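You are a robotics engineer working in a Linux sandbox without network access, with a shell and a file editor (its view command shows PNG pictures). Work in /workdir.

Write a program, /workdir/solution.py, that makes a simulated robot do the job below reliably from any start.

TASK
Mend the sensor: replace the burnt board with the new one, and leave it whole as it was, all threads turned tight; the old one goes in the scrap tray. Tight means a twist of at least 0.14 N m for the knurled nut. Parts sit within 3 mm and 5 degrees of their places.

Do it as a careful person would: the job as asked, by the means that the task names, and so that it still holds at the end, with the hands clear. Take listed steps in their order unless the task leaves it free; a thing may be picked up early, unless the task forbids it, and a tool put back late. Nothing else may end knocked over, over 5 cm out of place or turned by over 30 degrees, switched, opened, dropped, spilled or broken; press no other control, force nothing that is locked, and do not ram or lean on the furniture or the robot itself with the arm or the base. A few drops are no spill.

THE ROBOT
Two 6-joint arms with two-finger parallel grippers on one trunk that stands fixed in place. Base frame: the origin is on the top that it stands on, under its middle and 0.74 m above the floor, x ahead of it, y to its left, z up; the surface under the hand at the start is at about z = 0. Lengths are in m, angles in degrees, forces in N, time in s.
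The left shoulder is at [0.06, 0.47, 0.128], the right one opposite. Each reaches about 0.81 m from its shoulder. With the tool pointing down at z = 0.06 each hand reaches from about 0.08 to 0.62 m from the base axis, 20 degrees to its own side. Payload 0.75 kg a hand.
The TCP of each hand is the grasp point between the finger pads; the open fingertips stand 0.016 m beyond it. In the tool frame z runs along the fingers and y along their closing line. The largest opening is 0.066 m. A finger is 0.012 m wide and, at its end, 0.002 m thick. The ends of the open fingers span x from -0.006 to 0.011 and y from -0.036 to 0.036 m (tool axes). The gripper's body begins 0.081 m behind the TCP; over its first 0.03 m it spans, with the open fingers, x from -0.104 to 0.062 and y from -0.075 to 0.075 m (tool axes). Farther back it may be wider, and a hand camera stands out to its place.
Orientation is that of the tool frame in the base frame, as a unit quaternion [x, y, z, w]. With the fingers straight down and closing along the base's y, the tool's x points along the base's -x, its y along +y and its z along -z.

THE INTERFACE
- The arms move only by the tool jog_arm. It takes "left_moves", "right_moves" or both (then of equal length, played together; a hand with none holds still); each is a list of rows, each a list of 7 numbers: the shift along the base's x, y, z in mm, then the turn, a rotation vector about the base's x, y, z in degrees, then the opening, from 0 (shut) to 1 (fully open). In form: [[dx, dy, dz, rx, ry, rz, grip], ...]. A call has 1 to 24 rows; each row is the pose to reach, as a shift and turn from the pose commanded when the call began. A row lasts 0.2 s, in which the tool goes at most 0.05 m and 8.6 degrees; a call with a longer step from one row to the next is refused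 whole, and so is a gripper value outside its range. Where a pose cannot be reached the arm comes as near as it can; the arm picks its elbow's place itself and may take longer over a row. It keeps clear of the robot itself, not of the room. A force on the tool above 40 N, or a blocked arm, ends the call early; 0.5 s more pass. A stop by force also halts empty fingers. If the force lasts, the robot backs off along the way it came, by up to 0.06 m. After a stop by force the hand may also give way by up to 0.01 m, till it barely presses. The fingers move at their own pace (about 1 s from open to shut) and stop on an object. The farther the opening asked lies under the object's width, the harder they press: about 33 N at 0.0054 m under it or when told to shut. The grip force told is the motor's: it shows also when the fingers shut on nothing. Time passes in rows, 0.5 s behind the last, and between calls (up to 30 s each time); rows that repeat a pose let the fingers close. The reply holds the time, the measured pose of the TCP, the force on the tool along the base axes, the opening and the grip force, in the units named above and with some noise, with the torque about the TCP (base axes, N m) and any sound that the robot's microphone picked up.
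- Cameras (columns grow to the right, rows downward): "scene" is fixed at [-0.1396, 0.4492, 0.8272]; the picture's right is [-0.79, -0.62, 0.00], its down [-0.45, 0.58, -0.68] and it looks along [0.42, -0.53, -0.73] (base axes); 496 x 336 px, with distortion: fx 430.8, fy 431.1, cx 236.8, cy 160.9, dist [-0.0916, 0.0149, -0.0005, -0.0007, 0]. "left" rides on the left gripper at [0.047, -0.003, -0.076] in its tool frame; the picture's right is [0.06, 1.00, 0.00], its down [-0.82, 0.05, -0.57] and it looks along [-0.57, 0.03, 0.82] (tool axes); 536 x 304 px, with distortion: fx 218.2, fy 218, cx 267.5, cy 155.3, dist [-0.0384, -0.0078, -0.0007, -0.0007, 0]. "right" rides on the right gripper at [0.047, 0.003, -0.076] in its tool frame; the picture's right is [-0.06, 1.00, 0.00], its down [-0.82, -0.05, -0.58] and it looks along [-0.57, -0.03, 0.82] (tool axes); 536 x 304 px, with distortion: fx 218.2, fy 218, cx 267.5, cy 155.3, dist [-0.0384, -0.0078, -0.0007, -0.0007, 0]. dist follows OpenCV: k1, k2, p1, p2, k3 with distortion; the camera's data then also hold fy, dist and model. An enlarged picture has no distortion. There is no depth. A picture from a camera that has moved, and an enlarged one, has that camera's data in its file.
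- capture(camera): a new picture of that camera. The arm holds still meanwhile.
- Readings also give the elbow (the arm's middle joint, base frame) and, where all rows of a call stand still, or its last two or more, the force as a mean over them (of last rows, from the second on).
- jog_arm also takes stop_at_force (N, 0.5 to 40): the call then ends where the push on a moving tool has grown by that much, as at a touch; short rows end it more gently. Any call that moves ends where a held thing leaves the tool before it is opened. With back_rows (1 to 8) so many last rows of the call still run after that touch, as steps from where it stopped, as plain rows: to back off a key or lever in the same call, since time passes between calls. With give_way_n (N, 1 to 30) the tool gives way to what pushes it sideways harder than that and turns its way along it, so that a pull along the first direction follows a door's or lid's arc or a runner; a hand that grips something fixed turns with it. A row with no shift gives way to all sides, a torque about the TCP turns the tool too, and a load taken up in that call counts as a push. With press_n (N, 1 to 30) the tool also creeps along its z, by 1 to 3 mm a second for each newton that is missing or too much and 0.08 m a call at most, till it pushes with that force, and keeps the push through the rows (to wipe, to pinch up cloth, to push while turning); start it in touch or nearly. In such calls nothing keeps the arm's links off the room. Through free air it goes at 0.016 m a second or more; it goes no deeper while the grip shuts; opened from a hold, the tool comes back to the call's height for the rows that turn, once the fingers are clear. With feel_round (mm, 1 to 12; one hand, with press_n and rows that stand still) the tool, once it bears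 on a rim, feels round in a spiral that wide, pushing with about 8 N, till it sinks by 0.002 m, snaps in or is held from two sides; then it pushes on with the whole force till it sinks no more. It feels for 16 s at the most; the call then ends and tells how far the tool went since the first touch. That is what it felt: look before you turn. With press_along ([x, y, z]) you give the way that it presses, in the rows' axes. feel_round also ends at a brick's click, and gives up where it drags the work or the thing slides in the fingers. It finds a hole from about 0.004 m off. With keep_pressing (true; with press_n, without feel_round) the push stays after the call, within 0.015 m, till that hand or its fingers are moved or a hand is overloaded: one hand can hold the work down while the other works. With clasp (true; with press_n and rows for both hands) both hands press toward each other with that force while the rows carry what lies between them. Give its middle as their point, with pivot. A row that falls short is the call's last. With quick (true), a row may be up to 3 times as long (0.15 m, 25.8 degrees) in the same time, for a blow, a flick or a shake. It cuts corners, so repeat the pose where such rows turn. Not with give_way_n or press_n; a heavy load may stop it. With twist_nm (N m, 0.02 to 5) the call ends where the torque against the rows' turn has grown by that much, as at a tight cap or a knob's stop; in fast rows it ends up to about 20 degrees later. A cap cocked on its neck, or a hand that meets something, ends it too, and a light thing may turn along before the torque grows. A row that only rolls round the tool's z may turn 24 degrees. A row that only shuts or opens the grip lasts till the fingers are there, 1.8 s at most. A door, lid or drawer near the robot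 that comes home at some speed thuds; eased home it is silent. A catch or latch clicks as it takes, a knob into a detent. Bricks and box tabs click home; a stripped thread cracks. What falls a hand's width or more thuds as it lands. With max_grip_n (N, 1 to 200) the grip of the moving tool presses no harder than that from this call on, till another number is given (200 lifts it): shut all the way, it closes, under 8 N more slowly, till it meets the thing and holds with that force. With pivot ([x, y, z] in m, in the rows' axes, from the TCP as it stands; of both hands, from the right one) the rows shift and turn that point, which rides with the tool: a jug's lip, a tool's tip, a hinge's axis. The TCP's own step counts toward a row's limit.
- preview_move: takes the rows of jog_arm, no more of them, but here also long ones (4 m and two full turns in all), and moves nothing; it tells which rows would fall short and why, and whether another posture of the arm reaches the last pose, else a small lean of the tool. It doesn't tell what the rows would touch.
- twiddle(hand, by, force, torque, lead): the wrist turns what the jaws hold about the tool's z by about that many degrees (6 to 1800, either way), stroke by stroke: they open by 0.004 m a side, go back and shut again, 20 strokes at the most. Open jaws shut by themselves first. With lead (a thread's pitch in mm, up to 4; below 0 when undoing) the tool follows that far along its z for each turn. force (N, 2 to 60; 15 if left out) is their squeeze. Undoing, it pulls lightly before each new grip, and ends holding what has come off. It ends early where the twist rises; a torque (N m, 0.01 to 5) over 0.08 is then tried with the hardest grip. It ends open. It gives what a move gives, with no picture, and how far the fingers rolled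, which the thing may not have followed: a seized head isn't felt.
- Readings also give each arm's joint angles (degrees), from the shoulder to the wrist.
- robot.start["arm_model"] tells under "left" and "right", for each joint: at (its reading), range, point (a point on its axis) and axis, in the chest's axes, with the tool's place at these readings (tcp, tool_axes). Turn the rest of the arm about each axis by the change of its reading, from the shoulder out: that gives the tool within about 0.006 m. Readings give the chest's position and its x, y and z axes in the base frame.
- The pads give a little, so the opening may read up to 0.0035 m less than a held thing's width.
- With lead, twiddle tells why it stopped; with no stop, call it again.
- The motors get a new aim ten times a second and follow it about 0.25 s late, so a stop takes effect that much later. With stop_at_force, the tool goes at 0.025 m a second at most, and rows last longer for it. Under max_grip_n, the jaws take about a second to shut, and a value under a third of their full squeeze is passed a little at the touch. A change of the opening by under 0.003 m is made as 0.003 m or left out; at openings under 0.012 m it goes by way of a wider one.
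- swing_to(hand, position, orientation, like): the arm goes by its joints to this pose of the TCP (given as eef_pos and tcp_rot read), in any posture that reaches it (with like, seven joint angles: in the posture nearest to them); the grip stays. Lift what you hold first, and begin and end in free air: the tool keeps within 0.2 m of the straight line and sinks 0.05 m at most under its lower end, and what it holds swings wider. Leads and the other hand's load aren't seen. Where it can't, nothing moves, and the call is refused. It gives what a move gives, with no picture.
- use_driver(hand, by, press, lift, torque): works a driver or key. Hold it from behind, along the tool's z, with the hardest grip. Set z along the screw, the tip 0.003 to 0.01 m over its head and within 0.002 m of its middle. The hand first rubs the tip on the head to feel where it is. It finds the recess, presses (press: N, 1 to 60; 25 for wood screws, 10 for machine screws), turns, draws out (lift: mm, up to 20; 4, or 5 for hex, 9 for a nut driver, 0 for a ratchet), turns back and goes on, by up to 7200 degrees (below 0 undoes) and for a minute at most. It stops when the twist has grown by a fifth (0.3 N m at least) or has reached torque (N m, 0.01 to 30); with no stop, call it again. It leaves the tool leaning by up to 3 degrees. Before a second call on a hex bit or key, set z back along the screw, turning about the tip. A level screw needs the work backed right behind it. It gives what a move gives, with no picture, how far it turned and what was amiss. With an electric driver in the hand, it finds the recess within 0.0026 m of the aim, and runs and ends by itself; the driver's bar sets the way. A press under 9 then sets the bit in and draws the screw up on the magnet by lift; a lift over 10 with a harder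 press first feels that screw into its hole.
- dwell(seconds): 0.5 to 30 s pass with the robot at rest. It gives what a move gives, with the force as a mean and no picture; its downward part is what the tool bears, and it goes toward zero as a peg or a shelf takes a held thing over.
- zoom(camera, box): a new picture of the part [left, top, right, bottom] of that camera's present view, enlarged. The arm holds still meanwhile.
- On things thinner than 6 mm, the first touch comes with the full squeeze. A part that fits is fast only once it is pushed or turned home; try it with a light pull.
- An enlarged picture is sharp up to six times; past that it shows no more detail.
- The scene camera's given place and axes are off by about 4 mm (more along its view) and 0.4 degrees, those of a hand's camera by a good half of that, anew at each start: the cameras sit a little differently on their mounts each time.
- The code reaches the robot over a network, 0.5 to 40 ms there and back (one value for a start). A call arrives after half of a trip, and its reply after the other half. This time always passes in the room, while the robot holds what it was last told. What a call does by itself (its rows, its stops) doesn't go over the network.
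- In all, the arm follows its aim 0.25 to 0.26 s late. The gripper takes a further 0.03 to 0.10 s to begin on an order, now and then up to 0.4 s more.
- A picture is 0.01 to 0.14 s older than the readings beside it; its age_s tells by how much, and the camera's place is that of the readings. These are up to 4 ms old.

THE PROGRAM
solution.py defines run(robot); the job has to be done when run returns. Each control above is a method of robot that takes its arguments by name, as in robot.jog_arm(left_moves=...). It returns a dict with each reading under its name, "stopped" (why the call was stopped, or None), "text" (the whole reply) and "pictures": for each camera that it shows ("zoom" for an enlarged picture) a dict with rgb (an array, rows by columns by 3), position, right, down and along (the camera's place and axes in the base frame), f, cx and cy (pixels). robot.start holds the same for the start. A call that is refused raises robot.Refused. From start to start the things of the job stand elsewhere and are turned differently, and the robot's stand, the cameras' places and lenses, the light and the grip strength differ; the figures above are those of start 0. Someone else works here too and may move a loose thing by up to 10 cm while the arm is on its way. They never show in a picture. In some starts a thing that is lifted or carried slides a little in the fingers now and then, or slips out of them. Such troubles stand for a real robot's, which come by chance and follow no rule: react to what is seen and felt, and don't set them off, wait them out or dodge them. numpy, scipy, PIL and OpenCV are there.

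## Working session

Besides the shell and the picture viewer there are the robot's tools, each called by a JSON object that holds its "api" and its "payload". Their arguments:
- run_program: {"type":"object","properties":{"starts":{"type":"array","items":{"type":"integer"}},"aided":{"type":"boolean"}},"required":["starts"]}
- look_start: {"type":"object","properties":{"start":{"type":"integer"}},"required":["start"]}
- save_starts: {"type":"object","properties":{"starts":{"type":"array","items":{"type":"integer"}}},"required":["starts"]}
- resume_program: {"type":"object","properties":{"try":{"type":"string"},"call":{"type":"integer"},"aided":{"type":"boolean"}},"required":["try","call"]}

Start 0 reads:
time_s: 0.0
left_eef_pos: [0.3501, 0.2273, 0.2321]
left_tcp_rot: [0.001, 1.0, 0.005, -0.005]
left_wrist_force: [0.1, 0.1, 0.0]
left_torque: [0.02, 0.02, -0.01]
left_grip_width: 0.0661
left_gripper_force: 0.0
left_joint angles: [39.9, 4.2, 0.0, 84.1, 0.0, 92.6, 39.8]
left_elbow: [0.1221, 0.418, 0.4229]
right_eef_pos: [0.3421, -0.0884, 0.2311]
right_tcp_rot: [-0.003, 1.0, -0.007, -0.005]
right_wrist_force: [-0.1, 0.9, 0.7]
right_torque: [0.02, 0.0, 0.03]
right_grip_width: 0.0661
right_gripper_force: 0.1
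right_joint angles: [53.5, 25.6, 0.0, 53.2, 0.0, 102.1, 53.3]
right_elbow: [0.169, -0.3218, 0.373]
chest position: [0.0001, 0.0001, 0.128]
chest axes: [[1.0, 0.0004, 0.0], [-0.0004, 1.0, 0.0], [0.0, 0.0, 1.0]]
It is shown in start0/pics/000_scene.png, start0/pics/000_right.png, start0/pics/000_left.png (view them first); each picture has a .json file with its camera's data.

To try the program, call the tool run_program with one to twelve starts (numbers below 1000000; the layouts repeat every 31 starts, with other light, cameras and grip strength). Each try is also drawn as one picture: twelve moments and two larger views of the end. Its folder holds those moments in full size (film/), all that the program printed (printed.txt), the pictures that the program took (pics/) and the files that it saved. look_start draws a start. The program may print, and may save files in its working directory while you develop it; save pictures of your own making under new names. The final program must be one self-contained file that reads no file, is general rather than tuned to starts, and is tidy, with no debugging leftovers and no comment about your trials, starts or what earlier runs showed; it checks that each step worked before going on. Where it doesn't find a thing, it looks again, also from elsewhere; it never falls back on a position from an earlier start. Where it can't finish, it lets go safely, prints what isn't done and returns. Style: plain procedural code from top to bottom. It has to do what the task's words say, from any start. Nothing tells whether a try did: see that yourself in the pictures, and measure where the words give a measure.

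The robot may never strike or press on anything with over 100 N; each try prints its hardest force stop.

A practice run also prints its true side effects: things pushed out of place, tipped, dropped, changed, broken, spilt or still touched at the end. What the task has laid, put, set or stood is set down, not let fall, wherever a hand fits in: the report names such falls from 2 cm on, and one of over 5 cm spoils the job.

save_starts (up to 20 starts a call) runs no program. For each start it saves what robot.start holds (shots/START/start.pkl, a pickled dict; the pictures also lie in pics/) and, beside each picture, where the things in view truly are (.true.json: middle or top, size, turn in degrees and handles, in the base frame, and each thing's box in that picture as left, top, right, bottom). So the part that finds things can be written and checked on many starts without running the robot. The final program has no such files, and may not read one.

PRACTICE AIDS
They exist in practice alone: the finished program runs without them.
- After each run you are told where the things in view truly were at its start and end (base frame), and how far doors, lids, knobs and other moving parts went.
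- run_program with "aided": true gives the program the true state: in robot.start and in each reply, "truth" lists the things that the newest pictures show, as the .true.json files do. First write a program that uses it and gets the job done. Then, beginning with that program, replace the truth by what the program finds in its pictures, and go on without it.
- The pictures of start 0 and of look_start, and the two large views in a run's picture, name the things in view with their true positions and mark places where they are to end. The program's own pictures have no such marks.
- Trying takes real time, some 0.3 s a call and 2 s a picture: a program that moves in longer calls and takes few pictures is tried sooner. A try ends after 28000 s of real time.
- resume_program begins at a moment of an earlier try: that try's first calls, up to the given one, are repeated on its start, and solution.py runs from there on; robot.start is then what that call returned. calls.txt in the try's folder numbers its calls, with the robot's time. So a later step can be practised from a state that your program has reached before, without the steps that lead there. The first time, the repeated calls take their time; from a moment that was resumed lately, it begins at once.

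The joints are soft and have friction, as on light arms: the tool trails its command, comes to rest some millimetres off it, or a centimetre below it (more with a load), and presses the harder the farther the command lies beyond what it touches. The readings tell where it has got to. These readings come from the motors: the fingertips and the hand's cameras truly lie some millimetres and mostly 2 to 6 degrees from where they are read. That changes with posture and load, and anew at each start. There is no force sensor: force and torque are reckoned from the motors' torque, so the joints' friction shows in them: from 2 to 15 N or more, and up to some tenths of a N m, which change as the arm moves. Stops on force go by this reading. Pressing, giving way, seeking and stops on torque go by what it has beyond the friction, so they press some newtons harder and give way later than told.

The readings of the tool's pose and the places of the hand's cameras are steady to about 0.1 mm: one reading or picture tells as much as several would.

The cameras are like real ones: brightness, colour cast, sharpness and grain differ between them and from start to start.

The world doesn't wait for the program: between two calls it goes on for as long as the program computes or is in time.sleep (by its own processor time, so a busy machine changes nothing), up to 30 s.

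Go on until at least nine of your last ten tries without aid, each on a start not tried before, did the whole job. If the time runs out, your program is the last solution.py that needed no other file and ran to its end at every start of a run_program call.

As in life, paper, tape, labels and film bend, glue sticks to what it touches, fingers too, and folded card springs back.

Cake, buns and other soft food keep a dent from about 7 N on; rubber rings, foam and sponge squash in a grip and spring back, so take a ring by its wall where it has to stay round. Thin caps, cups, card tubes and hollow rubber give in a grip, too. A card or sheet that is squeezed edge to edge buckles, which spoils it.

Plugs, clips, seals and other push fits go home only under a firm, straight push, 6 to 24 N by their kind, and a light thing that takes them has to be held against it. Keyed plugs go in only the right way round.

```bash
cd /workdir; ls -laR . | head -50; cat start0/pics/*.json; nproc; free -g; python3 -V
```

```text
.:
total 16
drwxr-xr-x  4 agent agent 4096 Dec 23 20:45 .
drwxr-xr-x 22 root  root  4096 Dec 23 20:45 ..
drwxr-xr-x  2 agent agent 4096 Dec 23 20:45 pics
drwxr-xr-x  3 agent agent 4096 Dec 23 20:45 start0

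./pics:
total 8
drwxr-xr-x 2 agent agent 4096 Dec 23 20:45 .
drwxr-xr-x 4 agent agent 4096 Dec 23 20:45 ..

./start0:
total 12
drwxr-xr-x 3 agent agent 4096 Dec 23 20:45 .
drwxr-xr-x 4 agent agent 4096 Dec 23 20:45 ..
drwxr-xr-x 2 agent agent 4096 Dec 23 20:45 pics

./start0/pics:
total 744
drwxr-xr-x 2 agent agent   4096 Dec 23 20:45 .
drwxr-xr-x 3 agent agent   4096 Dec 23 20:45 ..
-rw-r--r-- 1 agent agent    277 Jan  1  1970 000_left.json
-rw-r--r-- 1 agent agent 258185 Jan  1  1970 000_left.png
-rw-r--r-- 1 agent agent    279 Jan  1  1970 000_right.json
-rw-r--r-- 1 agent agent 194238 Jan  1  1970 000_right.png
-rw-r--r-- 1 agent agent    279 Jan  1  1970 000_scene.json
-rw-r--r-- 1 agent agent 280888 Jan  1  1970 000_scene.png
{"position": [0.3038, 0.2241, 0.3083], "right": [-0.0575, 0.9983, 0.0101], "down": [0.822, 0.0416, 0.5679], "along": [0.5665, 0.0409, -0.823], "f": 218.2, "cx": 267.5, "cy": 155.3, "fy": 218.0, "dist": [-0.0384, -0.0078, -0.0007, -0.0007, 0], "model": "radial", "age_s": 0.024}{"position": [0.295, -0.0847, 0.3074], "right": [0.0557, 0.9984, -0.014], "down": [0.8217, -0.0379, 0.5687], "along": [0.5672, -0.0433, -0.8224], "f": 218.2, "cx": 267.5, "cy": 155.3, "fy": 218.0, "dist": [-0.0384, -0.0078, -0.0007, -0.0007, 0], "model": "radial", "age_s": 0.05}{"position": [-0.1396, 0.4492, 0.8272], "right": [-0.7878, -0.616, 0.0], "down": [-0.4525, 0.5787, -0.6785], "along": [0.4179, -0.5345, -0.7346], "f": 430.8, "cx": 236.8, "cy": 160.9, "fy": 431.1, "dist": [-0.0916, 0.0149, -0.0005, -0.0007, 0], "model": "radial", "age_s": 0.084}2
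               total        used        free      shared  buff/cache   available
Mem:               3           0           3           0           0           3
Swap:              0           0           0
Python 3.13.15
```

View /workdir/start0/pics/000_scene.png

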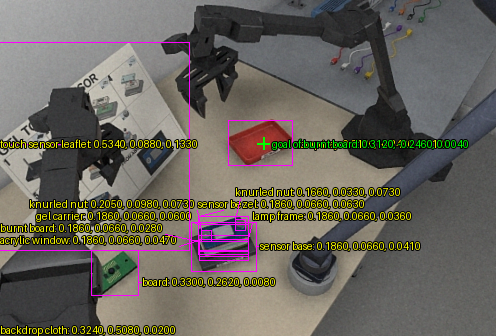

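View /workdir/start0/pics/000_right.png

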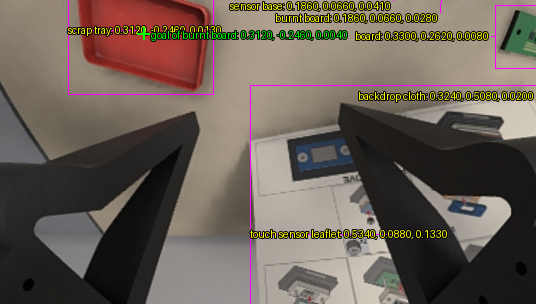

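View /workdir/start0/pics/000_left.png

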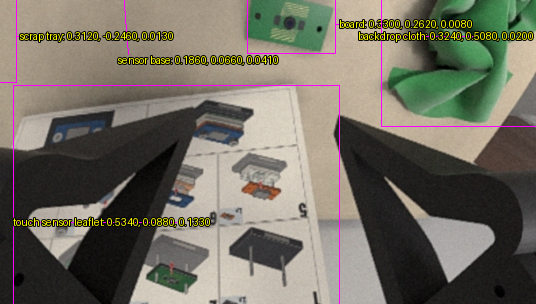

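{"api": "save_starts", "payload": {"starts": [0,1,2,3,4,5,6,7,8,9,10,11,12,13,14,15,16,17,18,19]}}

```text
shots/0: start.pkl, pics/000_scene.true.json, pics/000_right.true.json, pics/000_left.true.json
shots/1: start.pkl, pics/000_scene.true.json, pics/000_right.true.json, pics/000_left.true.json
shots/2: start.pkl, pics/000_scene.true.json, pics/000_right.true.json, pics/000_left.true.json
shots/3: start.pkl, pics/000_scene.true.json, pics/000_right.true.json, pics/000_left.true.json
shots/4: start.pkl, pics/000_scene.true.json, pics/000_right.true.json, pics/000_left.true.json
shots/5: start.pkl, pics/000_scene.true.json, pics/000_right.true.json, pics/000_left.true.json
shots/6: start.pkl, pics/000_scene.true.json, pics/000_right.true.json, pics/000_left.true.json
shots/7: start.pkl, pics/000_scene.true.json, pics/000_right.true.json, pics/000_left.true.json
shots/8: start.pkl, pics/000_scene.true.json, pics/000_right.true.json, pics/000_left.true.json
shots/9: start.pkl, pics/000_scene.true.json, pics/000_right.true.json, pics/000_left.true.json
shots/10: start.pkl, pics/000_scene.true.json, pics/000_right.true.json, pics/000_left.true.json
shots/11: start.pkl, pics/000_scene.true.json, pics/000_right.true.json, pics/000_left.true.json
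shots/12: start.pkl, pics/000_scene.true.json, pics/000_right.true.json, pics/000_left.true.json
shots/13: start.pkl, pics/000_scene.true.json, pics/000_right.true.json, pics/000_left.true.json
shots/14: start.pkl, pics/000_scene.true.json, pics/000_right.true.json, pics/000_left.true.json
shots/15: start.pkl, pics/000_scene.true.json, pics/000_right.true.json, pics/000_left.true.json
shots/16: start.pkl, pics/000_scene.true.json, pics/000_right.true.json, pics/000_left.true.json
shots/17: start.pkl, pics/000_scene.true.json, pics/000_right.true.json, pics/000_left.true.json
shots/18: start.pkl, pics/000_scene.true.json, pics/000_right.true.json, pics/000_left.true.json
shots/19: start.pkl, pics/000_scene.true.json, pics/000_right.true.json, pics/000_left.true.json
```

{"api": "look_start", "payload": {"start": 1}}

```text
time_s: 0.0
left_eef_pos: [0.3571, 0.2164, 0.232]
left_tcp_rot: [0.002, 1.0, 0.005, -0.006]
left_wrist_force: [1.2, 0.0, 1.2]
left_torque: [0.02, 0.02, 0.03]
left_grip_width: 0.066
left_gripper_force: 0.0
left_joint angles: [40.5, 6.7, 0.0, 80.9, 0.0, 93.3, 40.2]
left_elbow: [0.131, 0.409, 0.419]
right_eef_pos: [0.3452, -0.0753, 0.231]
right_tcp_rot: [-0.002, 1.0, -0.006, -0.004]
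right_wrist_force: [-0.2, 0.2, -0.1]
right_torque: [0.0, 0.0, 0.04]
right_grip_width: 0.066
right_gripper_force: 0.0
right_joint angles: [54.1, 29.1, 0.0, 47.5, 0.0, 104.3, 53.9]
right_elbow: [0.1759, -0.3099, 0.361]
chest position: [-0.0, -0.0001, 0.128]
chest axes: [[1.0, 0.0, 0.0], [0.0, 1.0, 0.0], [0.0, 0.0, 1.0]]
pictures: runs/002_start1/pics/000_scene.png, runs/002_start1/pics/000_right.png, runs/002_start1/pics/000_left.png
```

```bash
cd /workdir; ls -R shots/0 runs; python3 -c "
import json
for c in ['scene','left','right']:
    d=json.load(open(f'shots/0/pics/000_{c}.true.json'))
    print(c)
    for e in (d if isinstance(d,list) else d.items()): print('  ',e)
import pickle
s=pickle.load(open('shots/0/start.pkl','rb'))
for k,v in s.items():
    if k!='pictures': print(k,v)
for k,v in s['pictures'].items():
    print(k,{a:(b if a!='rgb' else b.shape) for a,b in v.items()})
"; pip list 2>/dev/null
```

```text
runs:
002_start1

runs/002_start1:
pics

runs/002_start1/pics:
000_left.json
000_left.png
000_right.json
000_right.png
000_scene.json
000_scene.png

shots/0:
pics
start.pkl

shots/0/pics:
000_left.json
000_left.png
000_left.true.json
000_right.json
000_right.png
000_right.true.json
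000_scene.json
000_scene.png
000_scene.true.json
scene
   ('time_s', 0.0)
   ('things', [{'name': 'sensor base', 'centre': [0.186, 0.066, 0.041], 'size': [0.124, 0.084, 0.082], 'yaw': -121.0, 'tilt': 0, 'foot_top_z': [0.0, 0.082], 'box': [191, 222, 256, 271]}, {'name': 'board', 'centre': [0.33, 0.262, 0.008], 'size': [0.096, 0.05, 0.015], 'yaw': -96.0, 'tilt': 0, 'foot_top_z': [0.0, 0.015], 'box': [91, 250, 138, 295]}, {'name': 'lamp frame', 'centre': [0.186, 0.066, 0.036], 'size': [0.096, 0.044, 0.014], 'yaw': -121.0, 'tilt': 0, 'foot_top_z': [0.029, 0.043], 'box': [199, 239, 248, 256]}, {'name': 'acrylic window', 'centre': [0.186, 0.066, 0.047], 'size': [0.096, 0.05, 0.008], 'yaw': -121.0, 'tilt': 0, 'foot_top_z': [0.043, 0.051], 'box': [198, 235, 248, 254]}, {'name': 'gel carrier', 'centre': [0.186, 0.066, 0.06], 'size': [0.096, 0.044, 0.019], 'yaw': -121.0, 'tilt': 0, 'foot_top_z': [0.051, 0.07], 'box': [198, 224, 248, 251]}, {'name': 'sensor bezel', 'centre': [0.186, 0.066, 0.063], 'size': [0.096, 0.05, 0.008], 'yaw': -121.0, 'tilt': 0, 'foot_top_z': [0.059, 0.067], 'box': [198, 216, 248, 250]}, {'name': 'knurled nut', 'centre': [0.205, 0.098, 0.073], 'size': [0.02, 0.02, 0.013], 'yaw': -121.0, 'tilt': 0, 'foot_top_z': [0.067, 0.08], 'box': [201, 230, 211, 241]}, {'name': 'knurled nut', 'centre': [0.166, 0.033, 0.073], 'size': [0.02, 0.02, 0.013], 'yaw': -121.0, 'tilt': 0, 'foot_top_z': [0.067, 0.08], 'box': [235, 219, 245, 230]}, {'name': 'burnt board', 'centre': [0.186, 0.066, 0.028], 'size': [0.096, 0.05, 0.015], 'yaw': -121.0, 'tilt': 0, 'foot_top_z': [0.02, 0.035], 'box': [199, 241, 248, 260]}, {'name': 'scrap', 'top': [0.312, -0.246, 0.004], 'size': [0.144, 0.094], 'yaw': -110.0}, {'name': 'touch sensor leaflet', 'centre': [0.534, 0.088, 0.133], 'size': [0.42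, 0.193, 0.265], 'yaw': -81.0, 'tilt': 0, 'foot_top_z': [0.0, 0.265], 'box': [-11, 42, 189, 250]}, {'name': 'scrap tray', 'centre': [0.312, -0.246, 0.013], 'size': [0.15, 0.1, 0.025], 'yaw': -110.0, 'tilt': 0, 'foot_top_z': [0.0, 0.025], 'box': [228, 120, 292, 165]}, {'name': 'backdrop cloth', 'centre': [0.324, 0.508, 0.02], 'corners': [[0.223, 0.583, 0.005], [0.236, 0.449, 0.008], [0.404, 0.418, 0.012], [0.436, 0.602, 0.025]], 'top_z': 0.068, 'own_corners': [[0.223, 0.583, 0.005], [0.269, 0.487, 0.001], [0.374, 0.417, 0.001], [0.364, 0.628, 0.001]], 'lies_open': 0.28, 'box': [-30, 320, -11, 339]}])
left
   ('time_s', 0.0)
   ('things', [{'name': 'sensor base', 'centre': [0.186, 0.066, 0.041], 'size': [0.124, 0.084, 0.082], 'yaw': -121.0, 'tilt': 0, 'foot_top_z': [0.0, 0.082], 'box': [118, -82, 139, -70]}, {'name': 'board', 'centre': [0.33, 0.262, 0.008], 'size': [0.096, 0.05, 0.015], 'yaw': -96.0, 'tilt': 0, 'foot_top_z': [0.0, 0.015], 'box': [247, -10, 335, 53]}, {'name': 'lamp frame', 'centre': [0.186, 0.066, 0.036], 'size': [0.096, 0.044, 0.014], 'yaw': -121.0, 'tilt': 0, 'foot_top_z': [0.029, 0.043]}, {'name': 'acrylic window', 'centre': [0.186, 0.066, 0.047], 'size': [0.096, 0.05, 0.008], 'yaw': -121.0, 'tilt': 0, 'foot_top_z': [0.043, 0.051]}, {'name': 'gel carrier', 'centre': [0.186, 0.066, 0.06], 'size': [0.096, 0.044, 0.019], 'yaw': -121.0, 'tilt': 0, 'foot_top_z': [0.051, 0.07]}, {'name': 'sensor bezel', 'centre': [0.186, 0.066, 0.063], 'size': [0.096, 0.05, 0.008], 'yaw': -121.0, 'tilt': 0, 'foot_top_z': [0.059, 0.067]}, {'name': 'knurled nut', 'centre': [0.205, 0.098, 0.073], 'size': [0.02, 0.02, 0.013], 'yaw': -121.0, 'tilt': 0, 'foot_top_z': [0.067, 0.08]}, {'name': 'knurled nut', 'centre': [0.166, 0.033, 0.073], 'size': [0.02, 0.02, 0.013], 'yaw': -121.0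, 'tilt': 0, 'foot_top_z': [0.067, 0.08]}, {'name': 'burnt board', 'centre': [0.186, 0.066, 0.028], 'size': [0.096, 0.05, 0.015], 'yaw': -121.0, 'tilt': 0, 'foot_top_z': [0.02, 0.035]}, {'name': 'scrap', 'top': [0.312, -0.246, 0.004], 'size': [0.144, 0.094], 'yaw': -110.0}, {'name': 'touch sensor leaflet', 'centre': [0.534, 0.088, 0.133], 'size': [0.42, 0.193, 0.265], 'yaw': -81.0, 'tilt': 0, 'foot_top_z': [0.0, 0.265], 'box': [13, 85, 339, 364]}, {'name': 'scrap tray', 'centre': [0.312, -0.246, 0.013], 'size': [0.15, 0.1, 0.025], 'yaw': -110.0, 'tilt': 0, 'foot_top_z': [0.0, 0.025], 'box': [-33, -15, 16, 82]}, {'name': 'backdrop cloth', 'centre': [0.324, 0.508, 0.02], 'corners': [[0.223, 0.583, 0.005], [0.236, 0.449, 0.008], [0.404, 0.418, 0.012], [0.436, 0.602, 0.025]], 'top_z': 0.068, 'own_corners': [[0.223, 0.583, 0.005], [0.269, 0.487, 0.001], [0.374, 0.417, 0.001], [0.364, 0.628, 0.001]], 'lies_open': 0.28, 'box': [381, -69, 565, 126]}])
right
   ('time_s', 0.0)
   ('things', [{'name': 'sensor base', 'centre': [0.186, 0.066, 0.041], 'size': [0.124, 0.084, 0.082], 'yaw': -121.0, 'tilt': 0, 'foot_top_z': [0.0, 0.082], 'box': [397, -81, 472, -38]}, {'name': 'board', 'centre': [0.33, 0.262, 0.008], 'size': [0.096, 0.05, 0.015], 'yaw': -96.0, 'tilt': 0, 'foot_top_z': [0.0, 0.015], 'box': [495, 5, 567, 68]}, {'name': 'lamp frame', 'centre': [0.186, 0.066, 0.036], 'size': [0.096, 0.044, 0.014], 'yaw': -121.0, 'tilt': 0, 'foot_top_z': [0.029, 0.043]}, {'name': 'acrylic window', 'centre': [0.186, 0.066, 0.047], 'size': [0.096, 0.05, 0.008], 'yaw': -121.0, 'tilt': 0, 'foot_top_z': [0.043, 0.051]}, {'name': 'gel carrier', 'centre': [0.186, 0.066, 0.06], 'size': [0.096, 0.044, 0.019], 'yaw': -121.0, 'tilt': 0, 'foot_top_z': [0.051, 0.07]}, {'name': 'sensor bezel', 'centre': [0.186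, 0.066, 0.063], 'size': [0.096, 0.05, 0.008], 'yaw': -121.0, 'tilt': 0, 'foot_top_z': [0.059, 0.067]}, {'name': 'knurled nut', 'centre': [0.205, 0.098, 0.073], 'size': [0.02, 0.02, 0.013], 'yaw': -121.0, 'tilt': 0, 'foot_top_z': [0.067, 0.08]}, {'name': 'knurled nut', 'centre': [0.166, 0.033, 0.073], 'size': [0.02, 0.02, 0.013], 'yaw': -121.0, 'tilt': 0, 'foot_top_z': [0.067, 0.08]}, {'name': 'burnt board', 'centre': [0.186, 0.066, 0.028], 'size': [0.096, 0.05, 0.015], 'yaw': -121.0, 'tilt': 0, 'foot_top_z': [0.02, 0.035], 'box': [444, -73, 457, -66]}, {'name': 'scrap', 'top': [0.312, -0.246, 0.004], 'size': [0.144, 0.094], 'yaw': -110.0}, {'name': 'touch sensor leaflet', 'centre': [0.534, 0.088, 0.133], 'size': [0.42, 0.193, 0.265], 'yaw': -81.0, 'tilt': 0, 'foot_top_z': [0.0, 0.265], 'box': [250, 85, 551, 383]}, {'name': 'scrap tray', 'centre': [0.312, -0.246, 0.013], 'size': [0.15, 0.1, 0.025], 'yaw': -110.0, 'tilt': 0, 'foot_top_z': [0.0, 0.025], 'box': [68, -35, 213, 94]}, {'name': 'backdrop cloth', 'centre': [0.324, 0.508, 0.02], 'corners': [[0.223, 0.583, 0.005], [0.236, 0.449, 0.008], [0.404, 0.418, 0.012], [0.436, 0.602, 0.025]], 'top_z': 0.068, 'own_corners': [[0.223, 0.583, 0.005], [0.269, 0.487, 0.001], [0.374, 0.417, 0.001], [0.364, 0.628, 0.001]], 'lies_open': 0.28, 'box': [565, 75, 578, 121]}])
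stopped None
text time_s: 0.0
left_eef_pos: [0.3501, 0.2273, 0.2321]
left_tcp_rot: [0.001, 1.0, 0.005, -0.005]
left_wrist_force: [0.1, 0.1, 0.0]
left_torque: [0.02, 0.02, -0.01]
left_grip_width: 0.0661
left_gripper_force: 0.0
left_joint angles: [39.9, 4.2, 0.0, 84.1, 0.0, 92.6, 39.8]
left_elbow: [0.1221, 0.418, 0.4229]
right_eef_pos: [0.3421, -0.0884, 0.2311]
right_tcp_rot: [-0.003, 1.0, -0.007, -0.005]
right_wrist_force: [-0.1, 0.9, 0.7]
right_torque: [0.02, 0.0, 0.03]
right_grip_width: 0.0661
right_gripper_force: 0.1
right_joint angles: [53.5, 25.6, 0.0, 53.2, 0.0, 102.1, 53.3]
right_elbow: [0.169, -0.3218, 0.373]
chest position: [0.0001, 0.0001, 0.128]
chest axes: [[1.0, 0.0004, 0.0], [-0.0004, 1.0, 0.0], [0.0, 0.0, 1.0]]
time_s 0.0
left_eef_pos [0.3501, 0.2273, 0.2321]
left_tcp_rot [0.001, 1.0, 0.005, -0.005]
left_wrist_force [0.1, 0.1, 0.0]
left_torque [0.02, 0.02, -0.01]
left_grip_width 0.0661
left_gripper_force 0.0
left_joint angles [39.9, 4.2, 0.0, 84.1, 0.0, 92.6, 39.8]
left_elbow [0.1221, 0.418, 0.4229]
right_eef_pos [0.3421, -0.0884, 0.2311]
right_tcp_rot [-0.003, 1.0, -0.007, -0.005]
right_wrist_force [-0.1, 0.9, 0.7]
right_torque [0.02, 0.0, 0.03]
right_grip_width 0.0661
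right_gripper_force 0.1
right_joint angles [53.5, 25.6, 0.0, 53.2, 0.0, 102.1, 53.3]
right_elbow [0.169, -0.3218, 0.373]
chest position [0.0001, 0.0001, 0.128]
chest axes [[1.0, 0.0004, 0.0], [-0.0004, 1.0, 0.0], [0.0, 0.0, 1.0]]
arm_model {'left': {'at': [39.95, 4.23, 0.0, 84.05, -0.01, 92.57, 39.78], 'range': [[-175.0, 175.0], [-104.0, 70.0], [0.0, 0.0], [2.0, 178.0], [-175.0, 175.0], [-105.0, 126.0], [-175.0, 175.0]], 'point': [[0.06, 0.47, -0.048], [0.06, 0.47, 0.0], [0.06, 0.47, 0.0], [0.1225, 0.4176, 0.2948], [0.2758, 0.2893, 0.3008], [0.3524, 0.2251, 0.3038], [0.3512, 0.2261, 0.1991]], 'axis': [[0.0, 0.0, -1.0], [0.6421, 0.7666, 0.0], [0.0, 0.0, 0.0], [0.6421, 0.7666, 0.0], [-0.7663, 0.6418, -0.0299], [0.6421, 0.7666, 0.0001], [0.0114, -0.0097, 0.9999]], 'slides': [False, False, False, False, False, False, False], 'tcp': [0.3502, 0.227, 0.1041], 'tool_axes': [[-0.9999, 0.0021, 0.0106], [0.0022, 1.0, 0.0097], [-0.0106, 0.0097, -0.9999]]}, 'right': {'at': [53.54, 25.6, 0.0, 53.25, 0.03, 102.13, 53.26], 'range': [[-175.0, 175.0], [-104.0, 70.0], [0.0, 0.0], [2.0, 178.0], [-175.0, 175.0], [-105.0, 126.0], [-175.0, 175.0]], 'point': [[0.06, -0.47, -0.048], [0.06, -0.47, 0.0], [0.06, -0.47, 0.0], [0.169, -0.3225, 0.2448], [0.2856, -0.1647, 0.2835], [0.3439, -0.0858, 0.3028], [0.3428, -0.0872, 0.1981]], 'axis': [[0.0, 0.0, 1.0], [-0.8043, 0.5943, 0.0], [0.0, 0.0, 0.0], [-0.8043, 0.5943, 0.0], [0.5831, 0.7891, 0.1933], [-0.8043, 0.5942, 0.0005], [-0.0105, -0.0135, -0.9999]], 'slides': [False, False, False, False, False, False, False], 'tcp': [0.3418, -0.0885, 0.1031], 'tool_axes': [[-0.9999, -0.0041, 0.0098], [-0.0042, 0.9999, -0.0134], [-0.0097, -0.0135, -0.9999]]}}
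scene {'position': array([-0.1396,  0.4492,  0.8272]), 'right': array([-0.7878, -0.616 ,  0.    ]), 'down': array([-0.4525,  0.5787, -0.6785]), 'along': array([ 0.4179, -0.5345, -0.7346]), 'f': 430.8, 'cx': 236.8, 'cy': 160.9, 'fy': 431.1, 'dist': array([-0.0916,  0.0149, -0.0005, -0.0007,  0.    ]), 'model': 'radial', 'age_s': 0.084, 'rgb': (336, 496, 3)}
right {'position': array([ 0.295 , -0.0847,  0.3074]), 'right': array([ 0.0557,  0.9984, -0.014 ]), 'down': array([ 0.8217, -0.0379,  0.5687]), 'along': array([ 0.5672, -0.0433, -0.8224]), 'f': 218.2, 'cx': 267.5, 'cy': 155.3, 'fy': 218.0, 'dist': array([-0.0384, -0.0078, -0.0007, -0.0007,  0.    ]), 'model': 'radial', 'age_s': 0.05, 'rgb': (304, 536, 3)}
left {'position': array([0.3038, 0.2241, 0.3083]), 'right': array([-0.0575,  0.9983,  0.0101]), 'down': array([0.822 , 0.0416, 0.5679]), 'along': array([ 0.5665,  0.0409, -0.823 ]), 'f': 218.2, 'cx': 267.5, 'cy': 155.3, 'fy': 218.0, 'dist': array([-0.0384, -0.0078, -0.0007, -0.0007,  0.    ]), 'model': 'radial', 'age_s': 0.024, 'rgb': (304, 536, 3)}
```

{"api": "save_starts", "payload": {"starts": [20,21,22,23,24,25,26,27,28,29,30,31,32,33,34,35,36,37,38,39]}}

```text
shots/20: start.pkl, pics/000_scene.true.json, pics/000_right.true.json, pics/000_left.true.json
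shots/21: start.pkl, pics/000_scene.true.json, pics/000_right.true.json, pics/000_left.true.json
shots/22: start.pkl, pics/000_scene.true.json, pics/000_right.true.json, pics/000_left.true.json
shots/23: start.pkl, pics/000_scene.true.json, pics/000_right.true.json, pics/000_left.true.json
shots/24: start.pkl, pics/000_scene.true.json, pics/000_right.true.json, pics/000_left.true.json
shots/25: start.pkl, pics/000_scene.true.json, pics/000_right.true.json, pics/000_left.true.json
shots/26: start.pkl, pics/000_scene.true.json, pics/000_right.true.json, pics/000_left.true.json
shots/27: start.pkl, pics/000_scene.true.json, pics/000_right.true.json, pics/000_left.true.json
shots/28: start.pkl, pics/000_scene.true.json, pics/000_right.true.json, pics/000_left.true.json
shots/29: start.pkl, pics/000_scene.true.json, pics/000_right.true.json, pics/000_left.true.json
shots/30: start.pkl, pics/000_scene.true.json, pics/000_right.true.json, pics/000_left.true.json
shots/31: start.pkl, pics/000_scene.true.json, pics/000_right.true.json, pics/000_left.true.json
shots/32: start.pkl, pics/000_scene.true.json, pics/000_right.true.json, pics/000_left.true.json
shots/33: start.pkl, pics/000_scene.true.json, pics/000_right.true.json, pics/000_left.true.json
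shots/34: start.pkl, pics/000_scene.true.json, pics/000_right.true.json, pics/000_left.true.json
shots/35: start.pkl, pics/000_scene.true.json, pics/000_right.true.json, pics/000_left.true.json
shots/36: start.pkl, pics/000_scene.true.json, pics/000_right.true.json, pics/000_left.true.json
shots/37: start.pkl, pics/000_scene.true.json, pics/000_right.true.json, pics/000_left.true.json
shots/38: start.pkl, pics/000_scene.true.json, pics/000_right.true.json, pics/000_left.true.json
shots/39: start.pkl, pics/000_scene.true.json, pics/000_right.true.json, pics/000_left.true.json
```

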